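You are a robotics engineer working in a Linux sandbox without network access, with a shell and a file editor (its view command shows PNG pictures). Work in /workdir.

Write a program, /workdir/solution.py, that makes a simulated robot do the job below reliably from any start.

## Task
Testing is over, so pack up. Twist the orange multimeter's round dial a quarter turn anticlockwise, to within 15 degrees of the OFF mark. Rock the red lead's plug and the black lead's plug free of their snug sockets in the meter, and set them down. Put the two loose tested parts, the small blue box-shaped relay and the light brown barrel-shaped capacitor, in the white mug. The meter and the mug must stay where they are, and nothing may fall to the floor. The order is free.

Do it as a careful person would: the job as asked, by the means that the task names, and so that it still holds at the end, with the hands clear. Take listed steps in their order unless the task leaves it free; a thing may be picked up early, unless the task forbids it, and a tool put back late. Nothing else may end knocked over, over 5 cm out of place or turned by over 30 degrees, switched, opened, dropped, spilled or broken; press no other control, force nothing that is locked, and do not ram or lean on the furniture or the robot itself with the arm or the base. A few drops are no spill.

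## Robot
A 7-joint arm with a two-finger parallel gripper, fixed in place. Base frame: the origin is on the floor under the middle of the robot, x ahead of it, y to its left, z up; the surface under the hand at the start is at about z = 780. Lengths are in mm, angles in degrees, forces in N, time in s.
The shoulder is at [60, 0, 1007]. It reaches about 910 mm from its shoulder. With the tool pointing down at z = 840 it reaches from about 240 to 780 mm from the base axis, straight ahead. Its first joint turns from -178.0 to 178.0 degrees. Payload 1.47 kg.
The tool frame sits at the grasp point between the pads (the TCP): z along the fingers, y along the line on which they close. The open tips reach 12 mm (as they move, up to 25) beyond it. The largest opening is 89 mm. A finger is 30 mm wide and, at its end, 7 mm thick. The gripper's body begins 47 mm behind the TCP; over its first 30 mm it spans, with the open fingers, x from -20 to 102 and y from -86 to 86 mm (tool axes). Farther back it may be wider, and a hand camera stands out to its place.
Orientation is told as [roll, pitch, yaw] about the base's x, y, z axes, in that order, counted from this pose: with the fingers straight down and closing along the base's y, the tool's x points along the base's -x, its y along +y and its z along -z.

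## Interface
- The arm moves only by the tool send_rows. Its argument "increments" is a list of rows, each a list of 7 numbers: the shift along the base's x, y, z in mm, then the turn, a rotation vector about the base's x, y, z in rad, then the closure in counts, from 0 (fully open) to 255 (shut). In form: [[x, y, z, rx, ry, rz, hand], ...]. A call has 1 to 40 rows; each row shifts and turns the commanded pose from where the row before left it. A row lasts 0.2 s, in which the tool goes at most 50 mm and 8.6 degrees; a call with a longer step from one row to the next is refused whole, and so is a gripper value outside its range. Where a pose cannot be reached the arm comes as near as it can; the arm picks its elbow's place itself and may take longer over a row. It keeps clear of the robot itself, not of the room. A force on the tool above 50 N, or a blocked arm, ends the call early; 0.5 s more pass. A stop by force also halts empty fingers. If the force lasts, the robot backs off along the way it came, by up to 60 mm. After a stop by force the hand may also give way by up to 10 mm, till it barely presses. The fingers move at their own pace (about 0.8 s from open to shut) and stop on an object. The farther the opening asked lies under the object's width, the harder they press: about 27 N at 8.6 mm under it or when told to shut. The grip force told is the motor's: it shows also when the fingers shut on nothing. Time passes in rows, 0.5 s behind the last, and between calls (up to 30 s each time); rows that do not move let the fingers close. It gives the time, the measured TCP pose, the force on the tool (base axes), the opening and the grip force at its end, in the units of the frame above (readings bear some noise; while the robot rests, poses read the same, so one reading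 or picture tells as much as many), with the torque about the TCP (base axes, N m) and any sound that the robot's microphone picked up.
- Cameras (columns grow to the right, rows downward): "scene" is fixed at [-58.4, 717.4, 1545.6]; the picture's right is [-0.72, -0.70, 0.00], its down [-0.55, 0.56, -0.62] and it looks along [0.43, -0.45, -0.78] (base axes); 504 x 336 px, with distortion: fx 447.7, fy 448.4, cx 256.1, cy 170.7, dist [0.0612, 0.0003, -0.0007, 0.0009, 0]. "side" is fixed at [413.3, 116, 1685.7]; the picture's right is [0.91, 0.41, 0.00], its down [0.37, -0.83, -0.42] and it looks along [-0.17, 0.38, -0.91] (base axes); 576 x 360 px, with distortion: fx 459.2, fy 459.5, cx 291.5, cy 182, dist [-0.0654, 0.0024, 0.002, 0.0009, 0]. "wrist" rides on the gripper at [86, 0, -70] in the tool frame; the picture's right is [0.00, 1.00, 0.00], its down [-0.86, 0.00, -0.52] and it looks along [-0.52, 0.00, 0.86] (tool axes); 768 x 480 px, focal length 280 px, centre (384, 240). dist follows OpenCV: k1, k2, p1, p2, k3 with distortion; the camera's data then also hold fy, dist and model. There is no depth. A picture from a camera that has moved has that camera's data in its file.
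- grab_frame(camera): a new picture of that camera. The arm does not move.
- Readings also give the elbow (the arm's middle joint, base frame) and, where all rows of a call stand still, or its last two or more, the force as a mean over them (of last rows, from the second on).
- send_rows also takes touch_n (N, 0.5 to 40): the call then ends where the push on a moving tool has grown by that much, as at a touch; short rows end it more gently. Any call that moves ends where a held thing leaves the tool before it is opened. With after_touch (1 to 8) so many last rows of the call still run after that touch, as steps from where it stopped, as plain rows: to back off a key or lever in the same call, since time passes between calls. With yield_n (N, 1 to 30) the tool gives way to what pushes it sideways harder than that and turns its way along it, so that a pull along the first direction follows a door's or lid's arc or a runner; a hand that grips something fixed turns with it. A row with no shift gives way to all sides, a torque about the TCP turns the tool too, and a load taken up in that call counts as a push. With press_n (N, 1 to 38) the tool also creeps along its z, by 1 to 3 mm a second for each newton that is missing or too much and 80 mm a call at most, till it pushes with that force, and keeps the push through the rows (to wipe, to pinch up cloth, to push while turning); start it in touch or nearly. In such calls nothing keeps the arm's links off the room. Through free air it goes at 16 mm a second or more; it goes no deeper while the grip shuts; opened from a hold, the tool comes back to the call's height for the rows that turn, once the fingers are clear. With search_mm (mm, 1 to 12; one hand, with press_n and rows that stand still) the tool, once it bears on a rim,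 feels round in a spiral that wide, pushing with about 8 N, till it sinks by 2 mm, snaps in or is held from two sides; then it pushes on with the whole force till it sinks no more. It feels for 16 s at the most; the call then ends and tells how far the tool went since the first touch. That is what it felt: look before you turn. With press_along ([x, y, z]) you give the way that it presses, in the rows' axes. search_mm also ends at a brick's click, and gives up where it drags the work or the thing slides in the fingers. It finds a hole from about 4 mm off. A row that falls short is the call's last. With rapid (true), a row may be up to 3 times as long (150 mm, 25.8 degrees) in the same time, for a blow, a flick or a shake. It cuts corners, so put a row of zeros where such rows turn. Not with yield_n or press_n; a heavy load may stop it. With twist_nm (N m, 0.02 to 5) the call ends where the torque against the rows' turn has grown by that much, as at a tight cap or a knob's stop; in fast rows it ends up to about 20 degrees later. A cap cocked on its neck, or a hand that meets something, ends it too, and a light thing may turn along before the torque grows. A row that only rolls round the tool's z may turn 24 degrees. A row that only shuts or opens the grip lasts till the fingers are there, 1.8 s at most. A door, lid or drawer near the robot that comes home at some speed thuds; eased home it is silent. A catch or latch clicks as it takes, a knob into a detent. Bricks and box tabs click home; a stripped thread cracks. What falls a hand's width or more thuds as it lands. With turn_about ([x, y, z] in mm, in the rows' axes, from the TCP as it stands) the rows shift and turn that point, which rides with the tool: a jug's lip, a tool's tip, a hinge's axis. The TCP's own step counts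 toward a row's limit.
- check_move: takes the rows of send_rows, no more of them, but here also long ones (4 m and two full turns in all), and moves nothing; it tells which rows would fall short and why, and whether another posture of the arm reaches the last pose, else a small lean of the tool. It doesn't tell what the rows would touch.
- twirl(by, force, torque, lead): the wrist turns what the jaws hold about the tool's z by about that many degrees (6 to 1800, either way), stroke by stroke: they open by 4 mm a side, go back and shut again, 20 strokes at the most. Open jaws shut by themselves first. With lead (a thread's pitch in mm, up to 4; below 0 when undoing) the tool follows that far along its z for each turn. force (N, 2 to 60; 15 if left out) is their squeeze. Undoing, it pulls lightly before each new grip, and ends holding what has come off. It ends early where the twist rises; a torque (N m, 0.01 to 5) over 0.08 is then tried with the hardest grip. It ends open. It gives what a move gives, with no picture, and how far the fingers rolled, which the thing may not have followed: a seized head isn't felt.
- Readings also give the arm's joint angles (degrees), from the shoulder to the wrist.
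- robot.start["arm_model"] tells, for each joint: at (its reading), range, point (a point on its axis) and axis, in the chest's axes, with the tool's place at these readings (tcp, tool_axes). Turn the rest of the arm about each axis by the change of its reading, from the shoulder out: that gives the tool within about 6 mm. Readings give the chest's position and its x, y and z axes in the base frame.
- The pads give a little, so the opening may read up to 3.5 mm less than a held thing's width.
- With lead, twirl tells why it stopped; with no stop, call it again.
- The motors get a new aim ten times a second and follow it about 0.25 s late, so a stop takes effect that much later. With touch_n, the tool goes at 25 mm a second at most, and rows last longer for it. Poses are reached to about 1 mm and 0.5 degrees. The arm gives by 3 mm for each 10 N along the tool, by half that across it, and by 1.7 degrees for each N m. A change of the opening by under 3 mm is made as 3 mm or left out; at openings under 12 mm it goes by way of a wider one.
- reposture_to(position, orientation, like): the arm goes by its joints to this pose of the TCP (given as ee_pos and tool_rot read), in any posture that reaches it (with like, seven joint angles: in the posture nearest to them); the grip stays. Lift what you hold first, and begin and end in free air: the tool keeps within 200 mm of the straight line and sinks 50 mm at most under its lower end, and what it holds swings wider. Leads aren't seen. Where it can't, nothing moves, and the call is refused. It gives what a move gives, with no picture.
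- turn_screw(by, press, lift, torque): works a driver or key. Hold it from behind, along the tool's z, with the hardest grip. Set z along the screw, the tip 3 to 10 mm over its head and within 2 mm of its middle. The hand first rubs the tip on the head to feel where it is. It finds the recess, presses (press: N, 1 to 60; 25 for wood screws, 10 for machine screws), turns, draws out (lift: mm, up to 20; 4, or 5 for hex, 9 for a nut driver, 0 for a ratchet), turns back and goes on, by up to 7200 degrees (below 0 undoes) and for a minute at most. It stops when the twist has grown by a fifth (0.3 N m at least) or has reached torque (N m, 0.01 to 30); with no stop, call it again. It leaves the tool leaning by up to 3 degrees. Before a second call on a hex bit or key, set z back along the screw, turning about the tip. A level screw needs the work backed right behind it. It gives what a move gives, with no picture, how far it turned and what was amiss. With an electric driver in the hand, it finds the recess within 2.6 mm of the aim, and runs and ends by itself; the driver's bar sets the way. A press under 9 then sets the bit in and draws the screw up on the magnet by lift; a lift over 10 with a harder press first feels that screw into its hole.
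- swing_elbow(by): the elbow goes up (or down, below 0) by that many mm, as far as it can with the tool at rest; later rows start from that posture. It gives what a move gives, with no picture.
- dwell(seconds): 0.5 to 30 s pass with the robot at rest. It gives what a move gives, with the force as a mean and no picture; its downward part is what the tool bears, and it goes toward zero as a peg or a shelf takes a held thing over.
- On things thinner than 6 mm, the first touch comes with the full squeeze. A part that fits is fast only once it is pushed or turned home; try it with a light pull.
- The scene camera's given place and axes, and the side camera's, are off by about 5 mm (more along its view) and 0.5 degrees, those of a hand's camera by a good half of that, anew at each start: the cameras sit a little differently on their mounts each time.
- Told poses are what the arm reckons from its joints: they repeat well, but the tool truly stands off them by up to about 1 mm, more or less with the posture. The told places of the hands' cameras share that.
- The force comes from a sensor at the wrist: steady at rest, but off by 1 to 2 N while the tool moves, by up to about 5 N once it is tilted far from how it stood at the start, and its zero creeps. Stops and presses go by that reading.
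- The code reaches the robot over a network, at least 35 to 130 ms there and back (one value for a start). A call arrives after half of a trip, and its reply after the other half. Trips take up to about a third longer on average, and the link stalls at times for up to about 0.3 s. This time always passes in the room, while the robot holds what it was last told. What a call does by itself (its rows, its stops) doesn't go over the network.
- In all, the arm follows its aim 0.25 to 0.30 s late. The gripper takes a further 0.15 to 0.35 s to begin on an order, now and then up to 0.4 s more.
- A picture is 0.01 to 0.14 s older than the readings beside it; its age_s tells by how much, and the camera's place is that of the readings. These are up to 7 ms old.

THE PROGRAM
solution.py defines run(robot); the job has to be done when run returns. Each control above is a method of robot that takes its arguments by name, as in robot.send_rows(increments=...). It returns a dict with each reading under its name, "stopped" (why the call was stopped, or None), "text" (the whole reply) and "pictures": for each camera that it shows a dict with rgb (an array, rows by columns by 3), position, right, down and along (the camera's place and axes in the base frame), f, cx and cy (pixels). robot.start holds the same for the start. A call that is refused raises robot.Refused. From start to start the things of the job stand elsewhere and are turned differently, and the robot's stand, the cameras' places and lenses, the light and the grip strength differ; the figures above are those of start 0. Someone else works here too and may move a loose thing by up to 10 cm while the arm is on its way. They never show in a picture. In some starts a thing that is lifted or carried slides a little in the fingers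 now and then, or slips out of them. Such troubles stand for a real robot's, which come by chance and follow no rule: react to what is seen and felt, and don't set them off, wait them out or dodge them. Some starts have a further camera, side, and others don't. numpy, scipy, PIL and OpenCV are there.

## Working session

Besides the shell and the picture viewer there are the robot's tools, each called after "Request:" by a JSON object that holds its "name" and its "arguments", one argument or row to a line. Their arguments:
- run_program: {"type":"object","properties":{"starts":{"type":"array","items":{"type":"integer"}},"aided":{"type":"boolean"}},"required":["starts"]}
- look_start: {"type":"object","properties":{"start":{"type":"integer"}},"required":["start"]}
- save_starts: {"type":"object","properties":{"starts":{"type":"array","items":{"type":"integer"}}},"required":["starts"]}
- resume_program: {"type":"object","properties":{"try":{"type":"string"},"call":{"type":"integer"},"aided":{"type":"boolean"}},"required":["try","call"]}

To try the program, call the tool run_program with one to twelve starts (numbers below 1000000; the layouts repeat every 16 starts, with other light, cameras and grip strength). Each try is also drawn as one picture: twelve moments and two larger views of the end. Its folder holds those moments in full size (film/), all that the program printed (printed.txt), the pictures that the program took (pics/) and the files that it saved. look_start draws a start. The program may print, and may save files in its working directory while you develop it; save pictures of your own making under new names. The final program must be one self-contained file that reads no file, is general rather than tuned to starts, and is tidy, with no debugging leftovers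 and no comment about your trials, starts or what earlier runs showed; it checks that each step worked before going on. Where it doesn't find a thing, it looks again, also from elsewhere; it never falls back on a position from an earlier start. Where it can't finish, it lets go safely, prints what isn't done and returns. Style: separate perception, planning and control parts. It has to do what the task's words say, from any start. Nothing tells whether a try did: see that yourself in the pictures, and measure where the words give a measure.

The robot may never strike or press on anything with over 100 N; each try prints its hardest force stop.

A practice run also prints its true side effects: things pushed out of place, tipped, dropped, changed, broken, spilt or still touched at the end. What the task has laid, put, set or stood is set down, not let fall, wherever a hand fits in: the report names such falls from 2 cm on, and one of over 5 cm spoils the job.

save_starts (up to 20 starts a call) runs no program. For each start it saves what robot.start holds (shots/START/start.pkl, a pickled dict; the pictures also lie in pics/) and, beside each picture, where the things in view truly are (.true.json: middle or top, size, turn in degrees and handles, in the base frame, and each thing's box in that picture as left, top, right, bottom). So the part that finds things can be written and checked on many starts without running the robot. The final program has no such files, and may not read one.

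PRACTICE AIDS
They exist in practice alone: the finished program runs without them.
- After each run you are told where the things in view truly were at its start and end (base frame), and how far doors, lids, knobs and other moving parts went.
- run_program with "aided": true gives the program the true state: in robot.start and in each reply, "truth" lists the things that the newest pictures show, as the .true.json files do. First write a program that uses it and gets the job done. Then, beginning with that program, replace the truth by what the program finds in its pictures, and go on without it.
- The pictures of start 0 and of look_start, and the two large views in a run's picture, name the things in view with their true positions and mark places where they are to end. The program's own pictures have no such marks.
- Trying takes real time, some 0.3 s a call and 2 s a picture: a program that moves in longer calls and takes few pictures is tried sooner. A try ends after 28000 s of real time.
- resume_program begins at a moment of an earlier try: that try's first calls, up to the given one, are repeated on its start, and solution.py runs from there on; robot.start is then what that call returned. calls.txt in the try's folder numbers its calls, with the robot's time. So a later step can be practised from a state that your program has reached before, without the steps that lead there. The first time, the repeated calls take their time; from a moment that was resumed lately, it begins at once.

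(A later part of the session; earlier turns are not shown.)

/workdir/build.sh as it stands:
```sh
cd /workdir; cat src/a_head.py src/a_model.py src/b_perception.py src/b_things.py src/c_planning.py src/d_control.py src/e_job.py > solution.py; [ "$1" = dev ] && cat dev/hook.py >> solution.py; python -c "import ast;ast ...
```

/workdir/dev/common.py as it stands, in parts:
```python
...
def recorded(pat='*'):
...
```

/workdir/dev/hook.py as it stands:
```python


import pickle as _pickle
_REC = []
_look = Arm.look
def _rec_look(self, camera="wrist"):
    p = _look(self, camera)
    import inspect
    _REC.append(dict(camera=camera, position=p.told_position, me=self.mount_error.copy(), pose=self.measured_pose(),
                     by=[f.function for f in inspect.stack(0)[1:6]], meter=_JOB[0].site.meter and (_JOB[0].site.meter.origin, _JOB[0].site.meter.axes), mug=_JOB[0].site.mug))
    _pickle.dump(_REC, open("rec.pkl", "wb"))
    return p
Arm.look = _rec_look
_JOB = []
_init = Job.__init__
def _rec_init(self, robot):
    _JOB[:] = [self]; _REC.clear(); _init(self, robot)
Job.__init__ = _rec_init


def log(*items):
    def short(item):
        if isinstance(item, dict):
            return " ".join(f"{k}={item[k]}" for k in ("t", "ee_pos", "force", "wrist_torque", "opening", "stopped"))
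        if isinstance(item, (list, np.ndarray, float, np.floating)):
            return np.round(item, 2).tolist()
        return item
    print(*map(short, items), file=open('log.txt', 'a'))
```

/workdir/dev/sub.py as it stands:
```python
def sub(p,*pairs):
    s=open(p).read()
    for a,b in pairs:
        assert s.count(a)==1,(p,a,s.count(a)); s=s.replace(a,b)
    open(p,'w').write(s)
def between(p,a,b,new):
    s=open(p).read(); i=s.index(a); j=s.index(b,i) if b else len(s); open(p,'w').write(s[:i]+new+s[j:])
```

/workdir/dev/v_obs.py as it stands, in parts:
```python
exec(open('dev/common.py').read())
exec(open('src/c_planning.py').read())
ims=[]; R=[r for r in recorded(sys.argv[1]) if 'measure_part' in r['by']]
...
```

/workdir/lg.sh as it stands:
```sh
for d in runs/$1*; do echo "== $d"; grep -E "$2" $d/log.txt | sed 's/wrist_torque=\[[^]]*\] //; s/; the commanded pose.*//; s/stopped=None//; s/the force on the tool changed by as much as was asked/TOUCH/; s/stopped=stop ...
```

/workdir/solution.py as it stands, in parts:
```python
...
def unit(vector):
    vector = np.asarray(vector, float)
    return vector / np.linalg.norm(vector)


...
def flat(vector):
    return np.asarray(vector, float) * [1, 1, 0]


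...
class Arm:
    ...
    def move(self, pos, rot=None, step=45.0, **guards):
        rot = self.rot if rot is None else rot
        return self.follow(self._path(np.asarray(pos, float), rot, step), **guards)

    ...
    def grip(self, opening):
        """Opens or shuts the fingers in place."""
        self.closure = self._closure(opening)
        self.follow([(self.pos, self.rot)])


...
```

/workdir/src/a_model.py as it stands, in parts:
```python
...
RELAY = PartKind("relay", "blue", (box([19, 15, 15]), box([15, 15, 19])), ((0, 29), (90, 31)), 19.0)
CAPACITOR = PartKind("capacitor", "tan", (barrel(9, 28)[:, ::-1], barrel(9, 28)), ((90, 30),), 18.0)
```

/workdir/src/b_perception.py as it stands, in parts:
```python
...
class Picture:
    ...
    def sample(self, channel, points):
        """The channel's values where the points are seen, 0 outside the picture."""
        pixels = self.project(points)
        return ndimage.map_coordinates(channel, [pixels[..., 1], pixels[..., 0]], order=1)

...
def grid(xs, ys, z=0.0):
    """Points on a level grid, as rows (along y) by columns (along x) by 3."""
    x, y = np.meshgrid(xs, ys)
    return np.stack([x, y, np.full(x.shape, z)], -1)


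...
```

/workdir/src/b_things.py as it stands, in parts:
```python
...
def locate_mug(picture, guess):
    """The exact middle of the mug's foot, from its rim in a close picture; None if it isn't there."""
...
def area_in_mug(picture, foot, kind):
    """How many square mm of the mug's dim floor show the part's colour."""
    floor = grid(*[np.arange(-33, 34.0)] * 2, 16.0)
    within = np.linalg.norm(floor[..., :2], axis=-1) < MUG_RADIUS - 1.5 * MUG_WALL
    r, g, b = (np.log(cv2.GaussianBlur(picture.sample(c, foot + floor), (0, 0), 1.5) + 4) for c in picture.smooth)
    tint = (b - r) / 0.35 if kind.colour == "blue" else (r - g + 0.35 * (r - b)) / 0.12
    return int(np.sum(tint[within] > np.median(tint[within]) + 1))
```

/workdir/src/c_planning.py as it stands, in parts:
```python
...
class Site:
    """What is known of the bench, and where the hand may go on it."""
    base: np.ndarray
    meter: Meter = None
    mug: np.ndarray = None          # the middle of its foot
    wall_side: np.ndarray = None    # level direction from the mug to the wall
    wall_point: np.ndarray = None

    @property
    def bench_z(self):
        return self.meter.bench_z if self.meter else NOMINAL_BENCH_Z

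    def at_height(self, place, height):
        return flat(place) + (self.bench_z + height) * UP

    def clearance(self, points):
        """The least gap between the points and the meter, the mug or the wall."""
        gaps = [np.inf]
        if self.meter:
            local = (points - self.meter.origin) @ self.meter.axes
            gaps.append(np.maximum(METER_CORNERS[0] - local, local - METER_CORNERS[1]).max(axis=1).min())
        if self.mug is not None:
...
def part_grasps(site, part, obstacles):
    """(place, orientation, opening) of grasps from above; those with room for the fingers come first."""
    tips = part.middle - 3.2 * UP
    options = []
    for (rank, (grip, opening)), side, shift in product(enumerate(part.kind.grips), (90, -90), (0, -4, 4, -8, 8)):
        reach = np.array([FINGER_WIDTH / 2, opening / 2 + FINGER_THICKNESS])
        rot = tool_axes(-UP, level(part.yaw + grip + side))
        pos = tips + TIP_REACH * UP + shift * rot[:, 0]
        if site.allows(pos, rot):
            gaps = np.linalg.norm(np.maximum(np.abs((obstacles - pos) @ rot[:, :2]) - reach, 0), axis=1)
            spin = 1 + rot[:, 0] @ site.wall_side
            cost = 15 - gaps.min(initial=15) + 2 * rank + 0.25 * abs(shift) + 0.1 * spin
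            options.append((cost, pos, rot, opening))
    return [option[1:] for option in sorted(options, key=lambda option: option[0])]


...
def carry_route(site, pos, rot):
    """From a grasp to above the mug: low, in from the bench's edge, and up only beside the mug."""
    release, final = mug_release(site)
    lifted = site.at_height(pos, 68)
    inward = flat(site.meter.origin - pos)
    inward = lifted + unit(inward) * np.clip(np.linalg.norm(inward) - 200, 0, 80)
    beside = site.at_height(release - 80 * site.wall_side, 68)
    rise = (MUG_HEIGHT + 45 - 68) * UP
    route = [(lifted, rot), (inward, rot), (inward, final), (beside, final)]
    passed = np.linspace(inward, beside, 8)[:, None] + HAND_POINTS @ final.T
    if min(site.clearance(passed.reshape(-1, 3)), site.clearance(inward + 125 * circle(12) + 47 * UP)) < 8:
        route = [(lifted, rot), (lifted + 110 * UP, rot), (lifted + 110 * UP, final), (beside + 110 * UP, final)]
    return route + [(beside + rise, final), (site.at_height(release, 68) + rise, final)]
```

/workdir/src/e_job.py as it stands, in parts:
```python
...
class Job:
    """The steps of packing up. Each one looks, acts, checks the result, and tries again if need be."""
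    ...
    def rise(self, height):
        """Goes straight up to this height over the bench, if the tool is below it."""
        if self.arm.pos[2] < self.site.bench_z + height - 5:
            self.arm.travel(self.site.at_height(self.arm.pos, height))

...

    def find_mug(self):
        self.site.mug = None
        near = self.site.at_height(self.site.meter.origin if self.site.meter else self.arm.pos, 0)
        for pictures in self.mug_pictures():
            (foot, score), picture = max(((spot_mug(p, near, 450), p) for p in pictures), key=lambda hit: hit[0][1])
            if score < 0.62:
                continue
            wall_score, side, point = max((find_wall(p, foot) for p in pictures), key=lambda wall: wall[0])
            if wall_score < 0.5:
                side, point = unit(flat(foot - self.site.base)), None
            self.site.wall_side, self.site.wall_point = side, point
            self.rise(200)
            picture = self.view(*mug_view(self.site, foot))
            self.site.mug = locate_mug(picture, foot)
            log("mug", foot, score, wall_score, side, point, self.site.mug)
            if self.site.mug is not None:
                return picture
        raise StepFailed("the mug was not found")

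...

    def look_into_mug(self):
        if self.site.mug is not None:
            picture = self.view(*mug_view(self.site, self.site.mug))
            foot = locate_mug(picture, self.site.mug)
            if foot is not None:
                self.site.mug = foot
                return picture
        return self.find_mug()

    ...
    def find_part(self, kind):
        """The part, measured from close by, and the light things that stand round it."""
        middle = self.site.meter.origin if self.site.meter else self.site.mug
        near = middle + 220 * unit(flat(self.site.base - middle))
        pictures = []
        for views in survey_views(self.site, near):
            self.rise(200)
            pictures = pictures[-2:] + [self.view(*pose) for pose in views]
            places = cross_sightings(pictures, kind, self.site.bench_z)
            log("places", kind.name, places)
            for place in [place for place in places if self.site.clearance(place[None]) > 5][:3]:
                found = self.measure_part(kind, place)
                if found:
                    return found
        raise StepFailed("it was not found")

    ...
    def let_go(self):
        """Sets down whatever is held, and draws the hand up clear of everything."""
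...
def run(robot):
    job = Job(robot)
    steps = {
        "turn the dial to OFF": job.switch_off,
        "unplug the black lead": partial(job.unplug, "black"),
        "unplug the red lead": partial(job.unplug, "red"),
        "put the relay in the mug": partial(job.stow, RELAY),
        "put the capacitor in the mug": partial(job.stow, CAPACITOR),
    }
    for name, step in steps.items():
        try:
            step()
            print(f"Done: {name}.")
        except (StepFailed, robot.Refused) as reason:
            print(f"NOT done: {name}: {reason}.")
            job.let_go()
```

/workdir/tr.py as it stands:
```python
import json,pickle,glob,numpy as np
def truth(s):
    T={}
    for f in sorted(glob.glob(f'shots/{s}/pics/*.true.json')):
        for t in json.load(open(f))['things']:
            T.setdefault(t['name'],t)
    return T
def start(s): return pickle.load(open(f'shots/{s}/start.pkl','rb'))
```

View /workdir/m0.png

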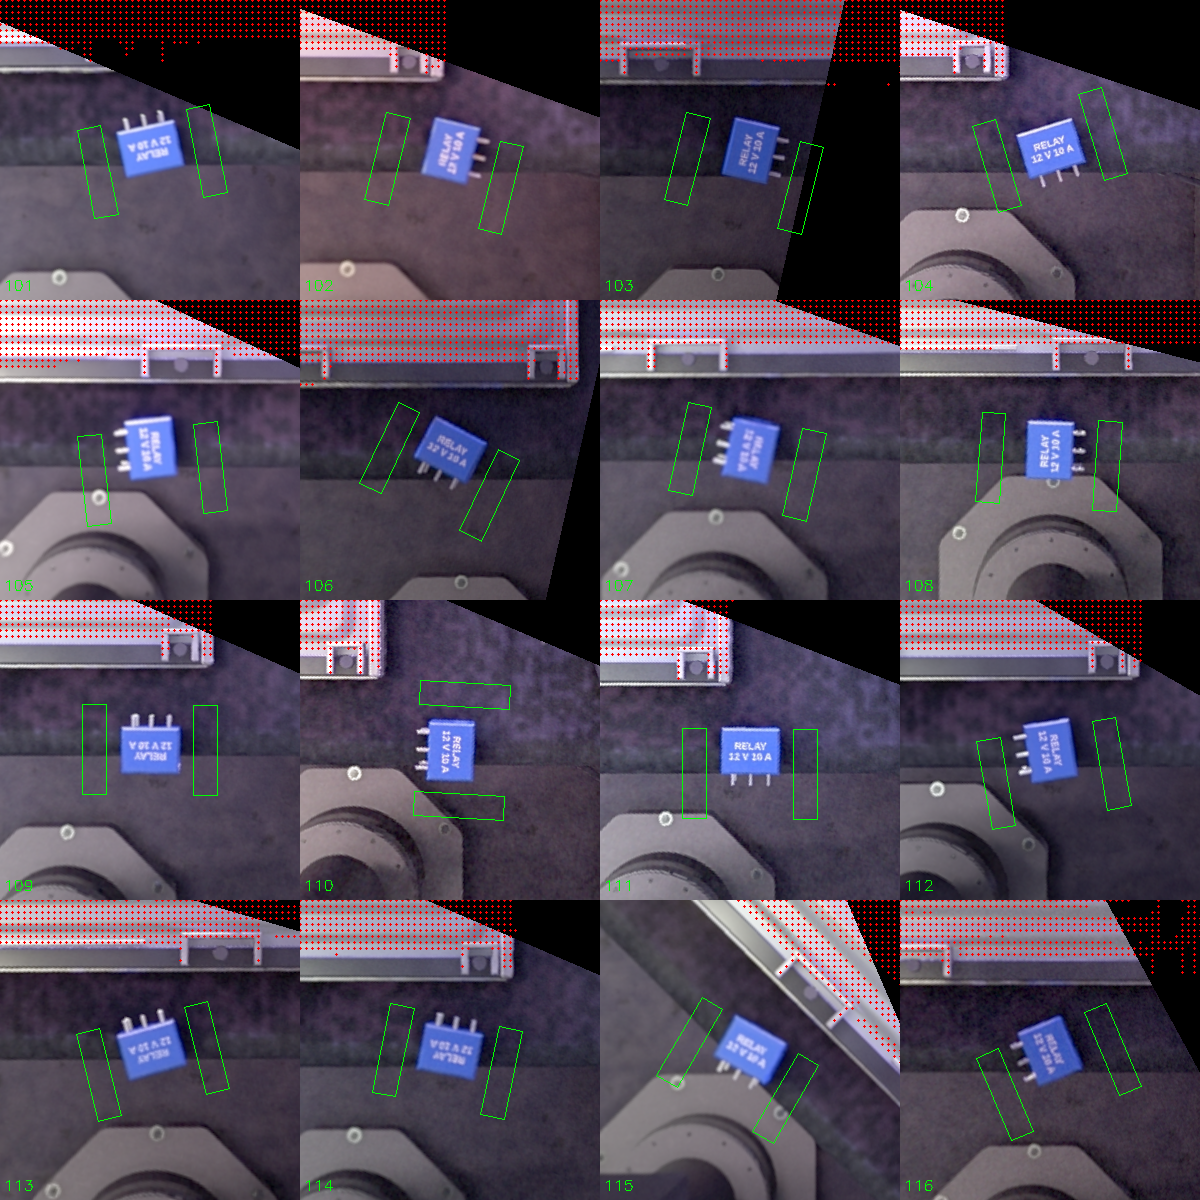

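```bash
cd /workdir && python - <<'E'
exec(open('dev/sub.py').read())
sub('src/c_planning.py',('cost = 15 - gaps.min(initial=15) + 2 * rank','cost = (15 - gaps.min(initial=15)) ** 2 / 8 + 2 * rank'))
E
cat > dev/t_moved.py <<'E'
import glob,sys,re,json,numpy as np
sys.path.insert(0,'.')
from tr import truth
for d in sorted(glob.glob(f'runs/{sys.argv[1]}*')):
    s=int(d.split('start')[1]); T=truth(s%16); L=open(d+'/log.txt').read().splitlines()
    P=[np.array(json.loads(re.search(r'\[.*?\]',l).group())) for l in L if l.startswith('part ')]
    M=[np.array(json.loads(re.findall(r'\[.*?\]',l)[-1])) for l in L if l.startswith('mug ')]
    ref=[np.array(T[k]['centre']) for k in('blue relay','bulged brown capacitor') if k in T]
    cnt=lambda k:sum(l.startswith(k) for l in L)
    print(s,s%16,'parts off',[round(min(np.linalg.norm((p-r)[:2]) for r in ref)) for p in P],'mug',[round(np.linalg.norm((m-T['mug']['centre'])[:2])) for m in M] if 'mug' in T else '?',
      {k:cnt(k) for k in('dial grip','plug grip','plug failed','grasp','lost','release ')},'op',[re.search(r'opening=(\S+)',l).group(1) for l in L if l.startswith(('plug down','release '))])
E
python dev/t_moved.py '01[23]'
```

```text
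101 5 parts off [2, 1] mug [18] {'dial grip': 1, 'plug grip': 2, 'plug failed': 0, 'grasp': 2, 'lost': 0, 'release ': 2} op ['8.7', '8.7', '19.4', '17.9']
102 6 parts off [2, 1] mug [18] {'dial grip': 1, 'plug grip': 2, 'plug failed': 0, 'grasp': 2, 'lost': 0, 'release ': 2} op ['9.0', '9.0', '18.7', '17.9']
103 7 parts off [2, 1] mug [18] {'dial grip': 1, 'plug grip': 2, 'plug failed': 0, 'grasp': 2, 'lost': 0, 'release ': 2} op ['8.7', '8.7', '18.9', '18.0']
104 8 parts off [2, 1] mug [18] {'dial grip': 1, 'plug grip': 2, 'plug failed': 0, 'grasp': 2, 'lost': 0, 'release ': 2} op ['9.0', '9.0', '18.9', '17.9']
105 9 parts off [3, 3] mug [18] {'dial grip': 1, 'plug grip': 2, 'plug failed': 0, 'grasp': 4, 'lost': 0, 'release ': 2} op ['8.8', '8.8', '19.1', '18.0']
106 10 parts off [3, 1] mug [17] {'dial grip': 1, 'plug grip': 2, 'plug failed': 0, 'grasp': 2, 'lost': 0, 'release ': 2} op ['8.9', '8.9', '19.2', '18.1']
107 11 parts off [1, 2] mug [16] {'dial grip': 1, 'plug grip': 2, 'plug failed': 0, 'grasp': 2, 'lost': 0, 'release ': 2} op ['8.8', '8.8', '18.7', '18.0']
108 12 parts off [2, 1] mug [19] {'dial grip': 1, 'plug grip': 2, 'plug failed': 0, 'grasp': 2, 'lost': 0, 'release ': 2} op ['8.8', '8.8', '19.2', '18.0']
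109 13 parts off [1, 1] mug [18] {'dial grip': 1, 'plug grip': 2, 'plug failed': 0, 'grasp': 2, 'lost': 0, 'release ': 2} op ['8.8', '8.8', '18.9', '18.0']
110 14 parts off [2, 1] mug [18] {'dial grip': 1, 'plug grip': 2, 'plug failed': 0, 'grasp': 2, 'lost': 0, 'release ': 2} op ['8.7', '8.7', '18.9', '18.0']
111 15 parts off [2, 2] mug [18] {'dial grip': 1, 'plug grip': 2, 'plug failed': 0, 'grasp': 2, 'lost': 0, 'release ': 2} op ['8.7', '8.7', '19.3', '17.9']
112 0 parts off [2, 1] mug [18] {'dial grip': 1, 'plug grip': 2, 'plug failed': 0, 'grasp': 2, 'lost': 0, 'release ': 2} op ['8.8', '8.8', '19.2', '18.4']
113 1 parts off [3, 1] mug [18] {'dial grip': 1, 'plug grip': 2, 'plug failed': 0, 'grasp': 2, 'lost': 0, 'release ': 2} op ['8.8', '8.8', '19.2', '18.0']
114 2 parts off [2, 0] mug [18] {'dial grip': 1, 'plug grip': 2, 'plug failed': 0, 'grasp': 2, 'lost': 0, 'release ': 2} op ['8.8', '8.8', '19.2', '18.0']
115 3 parts off [3, 0] mug [18] {'dial grip': 1, 'plug grip': 2, 'plug failed': 0, 'grasp': 2, 'lost': 0, 'release ': 2} op ['8.9', '8.9', '19.2', '18.1']
116 4 parts off [2, 2] mug [18] {'dial grip': 1, 'plug grip': 2, 'plug failed': 0, 'grasp': 4, 'lost': 0, 'release ': 2} op ['8.8', '8.8', '18.8', '18.0']
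```

```bash
cd /workdir && python - <<'E'
exec(open('dev/sub.py').read())
sub('src/c_planning.py',
('''    def at_height(self, place, height):''','''    @property
    def middle(self):
        """A place well in from the bench's edges."""
        return self.meter.origin if self.meter else self.mug

    def at_height(self, place, height):'''),
('inward = flat(site.meter.origin - pos)','inward = flat(site.middle - pos)'))
sub('src/e_job.py',
('''        middle = self.site.meter.origin if self.site.meter else self.site.mug
        near = middle + 220 * unit(flat(self.site.base - middle))
''','''        near = self.site.middle + 220 * unit(flat(self.site.base - self.site.middle))
'''))
between('src/e_job.py','    for name, step in steps.items():',None,'''    troubles = {}
    for name in 2 * list(steps):    # what fails is taken up once more after the rest
        if name not in steps:
            continue
        try:
            steps[name]()
        except (StepFailed, robot.Refused, ValueError) as reason:
            troubles[name] = reason
            job.let_go()
        else:
            del steps[name]
            print(f"Done: {name}.")
    for name in steps:
        print(f"NOT done: {name}: {troubles[name]}.")
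''')
E
cat > dev/inject.py <<'E'


_rng = np.random.default_rng()
_route = carry_route
_dropped = set()
_carry = Job.carry_to_mug
def _drop_carry(self, kind):
    if kind.name in _dropped:
        return _carry(self, kind)
    _dropped.add(kind.name)
    route = _route(self.site, self.arm.pos, self.arm.rot)
    k = int(_rng.integers(1, len(route)))
    if _rng.random() < 0.5: k = 3
    for pos, rot in route[:k]:
        self.arm.move(pos, rot, step=25)
    s = _rng.uniform(0.1, 0.95)
    self.arm.move(self.arm.pos + s * (route[k][0] - self.arm.pos), step=25)
    log("DROP", kind.name, k, s, self.arm.reading)
    self.arm.grip(self.arm.opening + 8)
    self.arm.grip(0)
    self.put_back = None
    self.rise(200)
Job.carry_to_mug = _drop_carry
_init2 = Job.__init__
def _inj_init(self, robot):
    _dropped.clear(); _init2(self, robot)
Job.__init__ = _inj_init
E
sed -i 's#&& cat dev/hook.py >> solution.py;#\&\& cat dev/hook.py >> solution.py; [ -n "$2" ] \&\& cat dev/$2.py >> solution.py;#' build.sh; cat build.sh; sh build.sh dev
```

```text
cd /workdir; cat src/a_head.py src/a_model.py src/b_perception.py src/b_things.py src/c_planning.py src/d_control.py src/e_job.py > solution.py; [ "$1" = dev ] && cat dev/hook.py >> solution.py; [ -n "$2" ] && cat dev/$2.py >> solution.py; python -c "import ast;ast.parse(open('solution.py').read())" && python -c "import solution" && wc -l solution.py
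1315 solution.py
```

Request:
{"name": "run_program", "arguments": {
  "starts": [121,132,200,201,202,203,204,205]
}}

```text
start 121: the program ran to its end; ended at 207 s after 136 calls; force stops 0; side effects: none; picture: runs/014_start121/film.png
truly, at the start (base frame, mm): multimeter dial middle [375.0, 678.0, 857.0], turned to 90.0 degrees (shut 0.0, open 135.0); red lead plug middle [366.0, 628.0, 843.0], turned -43.0 degrees; black lead plug middle [353.0, 641.0, 843.0], turned -43.0 degrees; blue relay middle [148.0, 411.0, 787.0], turned -174.0 degrees; mug middle [510.0, 478.0, 827.0], turned 90.0 degrees; bulged brown capacitor middle [181.0, 485.0, 805.0], turned 0.0 degrees
truly, at the end (base frame, mm): multimeter dial middle [373.0, 677.0, 856.0], turned to 0.0 degrees (shut 0.0, open 135.0); red lead plug middle [333.0, 566.0, 789.0], turned -51.0 degrees; black lead plug middle [311.0, 601.0, 790.0], turned -55.0 degrees; blue relay middle [503.0, 461.0, 794.0], turned -106.0 degrees; mug middle [510.0, 478.0, 827.0], turned 90.0 degrees; bulged brown capacitor middle [522.0, 462.0, 806.0], turned -14.0 degrees; red test probe middle [451.0, 559.0, 786.0], turned -175.0 degrees; red test lead middle [482.0, 444.0, 720.0]; black test probe middle [302.0, 522.0, 786.0], turned 111.0 degrees; grey spare lead middle [493.0, 657.0, 782.0]; multimeter light key middle [423.0, 696.0, 880.0], slid to -0.0 (shut 0.0, open 2.0); multimeter max key middle [405.0, 712.0, 880.0], slid to -0.0 (shut 0.0, open 2.0); multimeter middle [405.0, 712.0, 853.0], turned -42.0 degrees; black test lead middle [364.0, 429.0, 680.0]; multimeter tilt stand middle [394.0, 699.0, 816.0], turned to -0.0 degrees (shut 0.0, open 45.0); black power adapter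 middle [549.0, 704.0, 794.0], turned 6.0 degrees
truly, parts that move: multimeter dial turns from 0 (shut) to 135 (open) degrees: 90 at the start, 0 to 90 on the way, 0 at the end; multimeter max key slides from 0 (shut) to 2 (open) mm: -0 at the start, -0 to -0 on the way, -0 at the end; multimeter hold key slides from 0 (shut) to 2 (open) mm: -0 at the start, -0 to -0 on the way, -0 at the end; multimeter light key slides from 0 (shut) to 2 (open) mm: -0 at the start, -0 to -0 on the way, -0 at the end; multimeter tilt stand turns from 0 (shut) to 45 (open) degrees: -0 at the start, -0 to -0 on the way, -0 at the end
Done: turn the dial to OFF.
Done: unplug the black lead.
Done: unplug the red lead.
Done: put the relay in the mug.
Done: put the capacitor in the mug.

start 132: the program ran to its end; ended at 166 s after 104 calls; force stops 0; side effects: none; picture: runs/014_start132/film.png
truly, at the start (base frame, mm): multimeter dial middle [275.0, 728.0, 857.0], turned to 90.0 degrees (shut 0.0, open 135.0); red lead plug middle [266.0, 678.0, 843.0], turned -43.0 degrees; black lead plug middle [253.0, 691.0, 843.0], turned -43.0 degrees; blue relay middle [104.0, 459.0, 787.0], turned -158.0 degrees; mug middle [410.0, 528.0, 827.0], turned 90.0 degrees; bulged brown capacitor middle [81.0, 535.0, 805.0], turned 0.0 degrees
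truly, at the end (base frame, mm): multimeter dial middle [274.0, 727.0, 857.0], turned to 0.0 degrees (shut 0.0, open 135.0); red lead plug middle [231.0, 612.0, 790.0], turned -52.0 degrees; black lead plug middle [207.0, 649.0, 789.0], turned -55.0 degrees; blue relay middle [406.0, 491.0, 794.0], turned 81.0 degrees; mug middle [410.0, 528.0, 827.0], turned 90.0 degrees; bulged brown capacitor middle [81.0, 535.0, 805.0], turned 0.0 degrees; red test probe middle [352.0, 609.0, 786.0], turned -175.0 degrees; red test lead middle [382.0, 493.0, 720.0]; black test probe middle [202.0, 572.0, 786.0], turned 111.0 degrees; grey spare lead middle [393.0, 707.0, 782.0]; multimeter light key middle [324.0, 746.0, 881.0], slid to -0.0 (shut 0.0, open 2.0); multimeter max key middle [306.0, 762.0, 881.0], slid to -0.0 (shut 0.0, open 2.0); multimeter middle [307.0, 762.0, 853.0], turned -43.0 degrees; black test lead middle [262.0, 478.0, 680.0]; black power adapter middle [449.0, 754.0, 794.0], turned 6.0 degrees; multimeter hold key middle [289.0, 778.0, 880.0], slid to -0.0 (shut 0.0, open 2.0)
truly, parts that move: multimeter dial turns from 0 (shut) to 135 (open) degrees: 90 at the start, 0 to 90.8 on the way, 0 at the end; multimeter max key slides from 0 (shut) to 2 (open) mm: -0 at the start, -0 to -0 on the way, -0 at the end; multimeter light key slides from 0 (shut) to 2 (open) mm: -0 at the start, -0 to -0 on the way, -0 at the end; multimeter hold key slides from 0 (shut) to 2 (open) mm: -0 at the start, -0 to -0 on the way, -0 at the end
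Done: turn the dial to OFF.
Done: unplug the black lead.
Done: unplug the red lead.
Done: put the relay in the mug.
Done: put the capacitor in the mug.

start 200: the program ran to its end; ended at 195 s after 124 calls; force stops 0; side effects: none; picture: runs/014_start200/film.png
truly, at the start (base frame, mm): multimeter dial middle [275.0, 628.0, 857.0], turned to 90.0 degrees (shut 0.0, open 135.0); red lead plug middle [266.0, 578.0, 843.0], turned -43.0 degrees; black lead plug middle [253.0, 591.0, 843.0], turned -43.0 degrees; blue relay middle [172.0, 358.0, 787.0], turned -73.0 degrees; mug middle [410.0, 428.0, 827.0], turned 90.0 degrees; bulged brown capacitor middle [81.0, 435.0, 805.0], turned 0.0 degrees; black test probe middle [202.0, 472.0, 786.0], turned 111.0 degrees; multimeter light key middle [325.0, 646.0, 881.0], slid to -0.0 (shut 0.0, open 2.0); multimeter max key middle [307.0, 662.0, 881.0], slid to -0.0 (shut 0.0, open 2.0); multimeter hold key middle [290.0, 679.0, 881.0], slid to -0.0 (shut 0.0, open 2.0); red test probe middle [351.0, 509.0, 786.0], turned -175.0 degrees; multimeter middle [307.0, 662.0, 853.0], turned -43.0 degrees
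truly, at the end (base frame, mm): multimeter dial middle [274.0, 627.0, 857.0], turned to 0.0 degrees (shut 0.0, open 135.0); red lead plug middle [219.0, 505.0, 788.0], turned -74.0 degrees; black lead plug middle [209.0, 550.0, 789.0], turned -61.0 degrees; blue relay middle [413.0, 391.0, 794.0], turned -10.0 degrees; mug middle [410.0, 428.0, 827.0], turned 90.0 degrees; bulged brown capacitor middle [417.0, 416.0, 796.0], turned 10.0 degrees; red test probe middle [351.0, 509.0, 786.0], turned -175.0 degrees; red test lead middle [374.0, 391.0, 720.0]; black test probe middle [202.0, 472.0, 786.0], turned 111.0 degrees; grey spare lead middle [393.0, 607.0, 782.0]; multimeter light key middle [324.0, 646.0, 880.0], slid to -0.0 (shut 0.0, open 2.0); multimeter max key middle [307.0, 662.0, 880.0], slid to -0.0 (shut 0.0, open 2.0); multimeter middle [307.0, 662.0, 853.0], turned -43.0 degrees; black test lead middle [262.0, 379.0, 680.0]; black power adapter middle [449.0, 654.0, 794.0], turned 6.0 degrees; multimeter hold key middle [289.0, 678.0, 880.0], slid to -0.0 (shut 0.0, open 2.0)
truly, parts that move: multimeter dial turns from 0 (shut) to 135 (open) degrees: 90 at the start, 0 to 90 on the way, 0 at the end; multimeter light key slides from 0 (shut) to 2 (open) mm: -0 at the start, -0 to -0 on the way, -0 at the end; multimeter max key slides from 0 (shut) to 2 (open) mm: -0 at the start, -0 to -0 on the way, -0 at the end; multimeter hold key slides from 0 (shut) to 2 (open) mm: -0 at the start, -0 to -0 on the way, -0 at the end
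Done: turn the dial to OFF.
Done: unplug the black lead.
Done: unplug the red lead.
Done: put the relay in the mug.
Done: put the capacitor in the mug.

start 201: the program ran to its end; ended at 212 s after 134 calls; force stops 0; side effects: none; picture: runs/014_start201/film.png
truly, at the start (base frame, mm): multimeter dial middle [375.0, 678.0, 857.0], turned to 90.0 degrees (shut 0.0, open 135.0); red lead plug middle [366.0, 628.0, 843.0], turned -43.0 degrees; black lead plug middle [353.0, 641.0, 843.0], turned -43.0 degrees; blue relay middle [148.0, 411.0, 787.0], turned -174.0 degrees; mug middle [510.0, 478.0, 827.0], turned 90.0 degrees; bulged brown capacitor middle [181.0, 485.0, 805.0], turned 0.0 degrees; black test probe middle [302.0, 522.0, 786.0], turned 111.0 degrees
truly, at the end (base frame, mm): multimeter dial middle [375.0, 677.0, 857.0], turned to 0.0 degrees (shut 0.0, open 135.0); red lead plug middle [293.0, 582.0, 790.0], turned -42.0 degrees; black lead plug middle [308.0, 605.0, 789.0], turned -56.0 degrees; blue relay middle [497.0, 454.0, 794.0], turned -168.0 degrees; mug middle [510.0, 478.0, 827.0], turned 90.0 degrees; bulged brown capacitor middle [531.0, 463.0, 804.0], turned -164.0 degrees; red test probe middle [452.0, 559.0, 786.0], turned -175.0 degrees; red test lead middle [470.0, 444.0, 720.0]; black test probe middle [302.0, 522.0, 786.0], turned 111.0 degrees; grey spare lead middle [493.0, 657.0, 782.0]; multimeter light key middle [424.0, 696.0, 881.0], slid to -0.0 (shut 0.0, open 2.0); multimeter max key middle [407.0, 713.0, 881.0], slid to -0.0 (shut 0.0, open 2.0); multimeter middle [407.0, 712.0, 853.0], turned -43.0 degrees; black test lead middle [363.0, 429.0, 680.0]; black power adapter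 middle [549.0, 704.0, 794.0], turned 6.0 degrees; multimeter hold key middle [389.0, 729.0, 880.0], slid to -0.0 (shut 0.0, open 2.0)
truly, parts that move: multimeter dial turns from 0 (shut) to 135 (open) degrees: 90 at the start, 0 to 90.6 on the way, 0 at the end; multimeter max key slides from 0 (shut) to 2 (open) mm: -0 at the start, -0 to -0 on the way, -0 at the end; multimeter hold key slides from 0 (shut) to 2 (open) mm: -0 at the start, -0 to -0 on the way, -0 at the end; multimeter light key slides from 0 (shut) to 2 (open) mm: -0 at the start, -0 to -0 on the way, -0 at the end
Done: turn the dial to OFF.
Done: unplug the black lead.
Done: unplug the red lead.
Done: put the relay in the mug.
Done: put the capacitor in the mug.

start 202: the program ran to its end; ended at 217 s after 134 calls; force stops 0; side effects: none; picture: runs/014_start202/film.png
truly, at the start (base frame, mm): multimeter dial middle [225.0, 728.0, 857.0], turned to 90.0 degrees (shut 0.0, open 135.0); red lead plug middle [216.0, 678.0, 843.0], turned -43.0 degrees; black lead plug middle [203.0, 691.0, 843.0], turned -43.0 degrees; blue relay middle [62.0, 459.0, 787.0], turned -118.0 degrees; mug middle [360.0, 528.0, 827.0], turned 90.0 degrees; bulged brown capacitor middle [31.0, 535.0, 805.0], turned 0.0 degrees
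truly, at the end (base frame, mm): multimeter dial middle [224.0, 726.0, 856.0], turned to 0.0 degrees (shut 0.0, open 135.0); red lead plug middle [174.0, 610.0, 790.0], turned -43.0 degrees; black lead plug middle [158.0, 650.0, 790.0], turned -54.0 degrees; blue relay middle [366.0, 508.0, 794.0], turned 177.0 degrees; mug middle [360.0, 528.0, 827.0], turned 90.0 degrees; bulged brown capacitor middle [359.0, 527.0, 796.0], turned 7.0 degrees; red test probe middle [301.0, 609.0, 786.0], turned -175.0 degrees; red test lead middle [331.0, 492.0, 720.0]; black test probe middle [152.0, 572.0, 786.0], turned 111.0 degrees; grey spare lead middle [343.0, 707.0, 782.0]; multimeter light key middle [274.0, 745.0, 880.0], slid to -0.0 (shut 0.0, open 2.0); multimeter max key middle [256.0, 761.0, 880.0], slid to -0.0 (shut 0.0, open 2.0); multimeter middle [256.0, 761.0, 853.0], turned -42.0 degrees; black test lead middle [213.0, 478.0, 680.0]; black power adapter middle [399.0, 754.0, 794.0], turned 6.0 degrees; multimeter hold key middle [238.0, 777.0, 880.0], slid to -0.0 (shut 0.0, open 2.0)
truly, parts that move: multimeter dial turns from 0 (shut) to 135 (open) degrees: 90 at the start, 0 to 90 on the way, 0 at the end; multimeter max key slides from 0 (shut) to 2 (open) mm: -0 at the start, -0 to -0 on the way, -0 at the end; multimeter hold key slides from 0 (shut) to 2 (open) mm: -0 at the start, -0 to -0 on the way, -0 at the end; multimeter light key slides from 0 (shut) to 2 (open) mm: -0 at the start, -0 to -0 on the way, -0 at the end; multimeter tilt stand turns from 0 (shut) to 45 (open) degrees: -0 at the start, -0 to -0 on the way, -0 at the end
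Done: turn the dial to OFF.
Done: unplug the black lead.
Done: unplug the red lead.
Done: put the relay in the mug.
Done: put the capacitor in the mug.

start 203: the program ran to its end; ended at 218 s after 136 calls; force stops 0; side effects: none; picture: runs/014_start203/film.png
truly, at the start (base frame, mm): multimeter dial middle [325.0, 728.0, 857.0], turned to 90.0 degrees (shut 0.0, open 135.0); red lead plug middle [316.0, 678.0, 843.0], turned -43.0 degrees; black lead plug middle [303.0, 691.0, 843.0], turned -43.0 degrees; blue relay middle [129.0, 458.0, 787.0], turned 168.0 degrees; mug middle [460.0, 528.0, 827.0], turned 90.0 degrees; bulged brown capacitor middle [131.0, 535.0, 805.0], turned 0.0 degrees; black test probe middle [252.0, 572.0, 786.0], turned 111.0 degrees
truly, at the end (base frame, mm): multimeter dial middle [325.0, 728.0, 857.0], turned to 0.0 degrees (shut 0.0, open 135.0); red lead plug middle [248.0, 624.0, 789.0], turned -43.0 degrees; black lead plug middle [259.0, 651.0, 790.0], turned -55.0 degrees; blue relay middle [457.0, 507.0, 794.0], turned -95.0 degrees; mug middle [460.0, 528.0, 827.0], turned 90.0 degrees; bulged brown capacitor middle [454.0, 507.0, 811.0], turned 0.0 degrees; red test probe middle [401.0, 609.0, 786.0], turned -175.0 degrees; red test lead middle [422.0, 492.0, 720.0]; black test probe middle [252.0, 572.0, 786.0], turned 111.0 degrees; grey spare lead middle [443.0, 707.0, 782.0]; multimeter light key middle [375.0, 747.0, 881.0], slid to -0.0 (shut 0.0, open 2.0); multimeter max key middle [357.0, 763.0, 881.0], slid to -0.0 (shut 0.0, open 2.0); multimeter middle [357.0, 763.0, 853.0], turned -43.0 degrees; black test lead middle [313.0, 479.0, 680.0]; black power adapter middle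 [499.0, 754.0, 794.0], turned 6.0 degrees; multimeter hold key middle [340.0, 779.0, 880.0], slid to -0.0 (shut 0.0, open 2.0)
truly, parts that move: multimeter dial turns from 0 (shut) to 135 (open) degrees: 90 at the start, 0 to 90 on the way, 0 at the end; multimeter max key slides from 0 (shut) to 2 (open) mm: -0 at the start, -0 to -0 on the way, -0 at the end; multimeter light key slides from 0 (shut) to 2 (open) mm: -0 at the start, -0 to -0 on the way, -0 at the end; multimeter hold key slides from 0 (shut) to 2 (open) mm: -0 at the start, -0 to -0 on the way, -0 at the end; multimeter tilt stand turns from 0 (shut) to 45 (open) degrees: -0 at the start, -0 to -0 on the way, -0 at the end
Done: turn the dial to OFF.
Done: unplug the black lead.
Done: unplug the red lead.
Done: put the relay in the mug.
Done: put the capacitor in the mug.

start 204: the program ran to its end; ended at 192 s after 126 calls; force stops 0; side effects: none; picture: runs/014_start204/film.png
truly, at the start (base frame, mm): multimeter dial middle [225.0, 628.0, 857.0], turned to 90.0 degrees (shut 0.0, open 135.0); red lead plug middle [216.0, 578.0, 843.0], turned -43.0 degrees; black lead plug middle [203.0, 591.0, 843.0], turned -43.0 degrees; blue relay middle [-2.0, 358.0, 787.0], turned -2.0 degrees; mug middle [360.0, 428.0, 827.0], turned 90.0 degrees; bulged brown capacitor middle [31.0, 435.0, 805.0], turned 0.0 degrees; multimeter light key middle [275.0, 646.0, 881.0], slid to -0.0 (shut 0.0, open 2.0); red test probe middle [301.0, 509.0, 786.0], turned -175.0 degrees; black test probe middle [152.0, 472.0, 786.0], turned 111.0 degrees; multimeter max key middle [257.0, 662.0, 881.0], slid to -0.0 (shut 0.0, open 2.0); multimeter hold key middle [240.0, 679.0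, 881.0], slid to -0.0 (shut 0.0, open 2.0); multimeter middle [257.0, 662.0, 853.0], turned -43.0 degrees; red test lead middle [335.0, 403.0, 728.0]; lid middle [404.0, 773.0, 1055.0], turned -60.0 degrees
truly, at the end (base frame, mm): multimeter dial middle [224.0, 626.0, 856.0], turned to 0.0 degrees (shut 0.0, open 135.0); red lead plug middle [177.0, 510.0, 790.0], turned -48.0 degrees; black lead plug middle [160.0, 550.0, 790.0], turned -56.0 degrees; blue relay middle [361.0, 432.0, 796.0], turned -75.0 degrees; mug middle [360.0, 428.0, 827.0], turned 90.0 degrees; bulged brown capacitor middle [361.0, 411.0, 796.0], turned -3.0 degrees; red test probe middle [301.0, 509.0, 786.0], turned -175.0 degrees; red test lead middle [331.0, 392.0, 720.0]; black test probe middle [152.0, 472.0, 786.0], turned 111.0 degrees; grey spare lead middle [343.0, 607.0, 782.0]; multimeter light key middle [274.0, 645.0, 880.0], slid to -0.0 (shut 0.0, open 2.0); multimeter max key middle [256.0, 662.0, 880.0], slid to -0.0 (shut 0.0, open 2.0); multimeter middle [256.0, 662.0, 853.0], turned -42.0 degrees; multimeter tilt stand middle [245.0, 649.0, 816.0], turned to -0.0 degrees (shut 0.0, open 45.0); black test lead middle [213.0, 379.0, 680.0]; black power adapter middle [399.0, 654.0, 794.0], turned 6.0 degrees
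truly, parts that move: multimeter dial turns from 0 (shut) to 135 (open) degrees: 90 at the start, 0 to 91 on the way, 0 at the end; multimeter light key slides from 0 (shut) to 2 (open) mm: -0 at the start, -0 to -0 on the way, -0 at the end; multimeter max key slides from 0 (shut) to 2 (open) mm: -0 at the start, -0 to -0 on the way, -0 at the end; multimeter hold key slides from 0 (shut) to 2 (open) mm: -0 at the start, -0 to -0 on the way, -0 at the end; multimeter tilt stand turns from 0 (shut) to 45 (open) degrees: -0 at the start, -0 to -0 on the way, -0 at the end
Done: turn the dial to OFF.
Done: unplug the black lead.
Done: unplug the red lead.
Done: put the relay in the mug.
Done: put the capacitor in the mug.

start 205: the program ran to its end; ended at 205 s after 137 calls; force stops 0; side effects: none; picture: runs/014_start205/film.png
truly, at the start (base frame, mm): multimeter dial middle [375.0, 728.0, 857.0], turned to 90.0 degrees (shut 0.0, open 135.0); red lead plug middle [366.0, 678.0, 843.0], turned -43.0 degrees; black lead plug middle [353.0, 691.0, 843.0], turned -43.0 degrees; blue relay middle [235.0, 457.0, 787.0], turned 89.0 degrees; mug middle [510.0, 528.0, 827.0], turned 90.0 degrees; bulged brown capacitor middle [181.0, 535.0, 805.0], turned 0.0 degrees
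truly, at the end (base frame, mm): multimeter dial middle [374.0, 726.0, 857.0], turned to 0.0 degrees (shut 0.0, open 135.0); red lead plug middle [336.0, 611.0, 789.0], turned -59.0 degrees; black lead plug middle [311.0, 654.0, 790.0], turned -54.0 degrees; blue relay middle [509.0, 511.0, 794.0], turned 177.0 degrees; mug middle [510.0, 528.0, 827.0], turned 90.0 degrees; bulged brown capacitor middle [511.0, 511.0, 811.0], turned -3.0 degrees; red test probe middle [451.0, 609.0, 786.0], turned -175.0 degrees; red test lead middle [482.0, 493.0, 720.0]; black test probe middle [302.0, 572.0, 786.0], turned 111.0 degrees; grey spare lead middle [493.0, 707.0, 782.0]; multimeter light key middle [424.0, 745.0, 880.0], slid to -0.0 (shut 0.0, open 2.0); multimeter max key middle [406.0, 761.0, 880.0], slid to -0.0 (shut 0.0, open 2.0); multimeter middle [406.0, 761.0, 853.0], turned -42.0 degrees; black test lead middle [363.0, 479.0, 680.0]; black power adapter middle [549.0, 754.0, 794.0], turned 6.0 degrees; multimeter hold key middle [389.0, 777.0, 880.0], slid to -0.0 (shut 0.0, open 2.0)
truly, parts that move: multimeter dial turns from 0 (shut) to 135 (open) degrees: 90 at the start, 0 to 90.3 on the way, 0 at the end; multimeter max key slides from 0 (shut) to 2 (open) mm: -0 at the start, -0 to -0 on the way, -0 at the end; multimeter hold key slides from 0 (shut) to 2 (open) mm: -0 at the start, -0 to -0 on the way, -0 at the end; multimeter light key slides from 0 (shut) to 2 (open) mm: -0 at the start, -0 to -0 on the way, -0 at the end; multimeter tilt stand turns from 0 (shut) to 45 (open) degrees: -0 at the start, -0 to -0 on the way, -0 at the end
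Done: turn the dial to OFF.
Done: unplug the black lead.
Done: unplug the red lead.
Done: put the relay in the mug.
Done: put the capacitor in the mug.
```

```bash
cd /workdir && sh lg.sh 014 'in mug' 60 | tr '\n' ' ' | sed 's/==/\n==/g'; echo; sh lg.sh 013 'in mug' 60 | tr '\n' ' ' | sed 's/==/\n==/g'; echo; python dev/t_moved.py 014
cat > dev/v_mug.py <<'E'
exec(open('dev/common.py').read())
ims=[]; 
for r in recorded(sys.argv[1]):
    if not(r['by'][0]=='view' and r['by'][1] in('look_into_mug','find_mug')) or r['camera']!='wrist': continue
    p=r['load']()
    g=r['mug'] if r['mug'] is not None else None
    if g is None: continue
    foot=locate_mug(p,g)
    if foot is None: continue
    G=foot+grid(np.arange(-45,45,.5),np.arange(45,-45,-.5),16)
    im=np.dstack([p.sample(c,G) for c in np.moveaxis(p.rgb,-1,0)]); im=(255*(im/255)**.7).astype(np.uint8).copy()
    cv2.putText(im,f"{r['run'][-3:]} {area_in_mug(p,foot,RELAY)} {area_in_mug(p,foot,CAPACITOR)}",(3,12),0,0.45,(0,255,0),1); ims.append(im)
n=6; ims+=[ims[0]*0]*(-len(ims)%n)
cv2.imwrite('m0.png',np.vstack([np.hstack(ims[i:i+n]) for i in range(0,len(ims),n)])[...,::-1])
E
python dev/v_mug.py '014*'
```

```text
== runs/014_start121 in mug [0, 0] in mug [301, 0] in mug [303, 0] in mug [163, 438] 
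== runs/014_start132 in mug [0, 63] in mug [293, 56] in mug [299, 87] 
== runs/014_start200 in mug [0, 0] in mug [320, 0] in mug [300, 0] in mug [308, 437] 
== runs/014_start201 in mug [0, 0] in mug [310, 0] in mug [313, 0] in mug [336, 347] 
== runs/014_start202 in mug [0, 0] in mug [274, 0] in mug [258, 0] in mug [285, 461] 
== runs/014_start203 in mug [0, 0] in mug [255, 0] in mug [268, 0] in mug [0, 381] 
== runs/014_start204 in mug [0, 0] in mug [279, 0] in mug [276, 0] in mug [287, 252] 
== runs/014_start205 in mug [0, 0] in mug [271, 0] in mug [278, 0] in mug [0, 281] 

== runs/013_start105 in mug [0, 0] in mug [268, 0] in mug [284, 0] in mug [191, 137] 
== runs/013_start106 in mug [0, 0] in mug [287, 0] in mug [306, 0] in mug [308, 471] 
== runs/013_start107 in mug [0, 0] in mug [333, 0] in mug [288, 0] in mug [306, 483] 
== runs/013_start108 in mug [0, 0] in mug [338, 0] in mug [318, 0] in mug [324, 353] 
== runs/013_start109 in mug [0, 0] in mug [287, 0] in mug [269, 0] in mug [306, 444] 
== runs/013_start110 in mug [0, 0] in mug [280, 0] in mug [278, 0] in mug [271, 346] 
== runs/013_start111 in mug [0, 0] in mug [298, 0] in mug [296, 0] in mug [10, 433] 
== runs/013_start112 in mug [0, 0] in mug [297, 0] in mug [292, 0] in mug [272, 252] 
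== runs/013_start113 in mug [0, 0] in mug [298, 0] in mug [269, 0] in mug [0, 325] 
== runs/013_start114 in mug [0, 0] in mug [269, 0] in mug [306, 0] in mug [290, 374] 
== runs/013_start115 in mug [0, 0] in mug [275, 0] in mug [279, 0] in mug [305, 439] 
== runs/013_start116 in mug [0, 0] in mug [309, 0] in mug [298, 0] in mug [330, 381] 
121 9 parts off [1, 2] mug [17] {'dial grip': 1, 'plug grip': 2, 'plug failed': 0, 'grasp': 2, 'lost': 0, 'release ': 2} op ['8.8', '8.8', '18.8', '18.0']
132 4 parts off [3] mug [17] {'dial grip': 1, 'plug grip': 2, 'plug failed': 0, 'grasp': 1, 'lost': 0, 'release ': 1} op ['8.7', '8.7', '18.9']
200 8 parts off [2, 1] mug [18] {'dial grip': 1, 'plug grip': 2, 'plug failed': 0, 'grasp': 2, 'lost': 0, 'release ': 2} op ['8.8', '8.8', '19.2', '18.0']
201 9 parts off [2, 2] mug [17] {'dial grip': 1, 'plug grip': 2, 'plug failed': 0, 'grasp': 2, 'lost': 0, 'release ': 2} op ['8.9', '8.9', '18.8', '18.2']
202 10 parts off [3, 1] mug [17] {'dial grip': 1, 'plug grip': 2, 'plug failed': 0, 'grasp': 2, 'lost': 0, 'release ': 2} op ['9.0', '9.0', '18.7', '17.9']
203 11 parts off [2, 1] mug [18] {'dial grip': 1, 'plug grip': 2, 'plug failed': 0, 'grasp': 2, 'lost': 0, 'release ': 2} op ['8.7', '8.7', '18.6', '17.9']
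204 12 parts off [2, 1] mug [18] {'dial grip': 1, 'plug grip': 2, 'plug failed': 0, 'grasp': 2, 'lost': 0, 'release ': 2} op ['8.7', '8.7', '18.8', '18.0']
205 13 parts off [1, 2] mug [17] {'dial grip': 1, 'plug grip': 2, 'plug failed': 0, 'grasp': 2, 'lost': 0, 'release ': 2} op ['8.8', '8.8', '18.8', '18.0']
```

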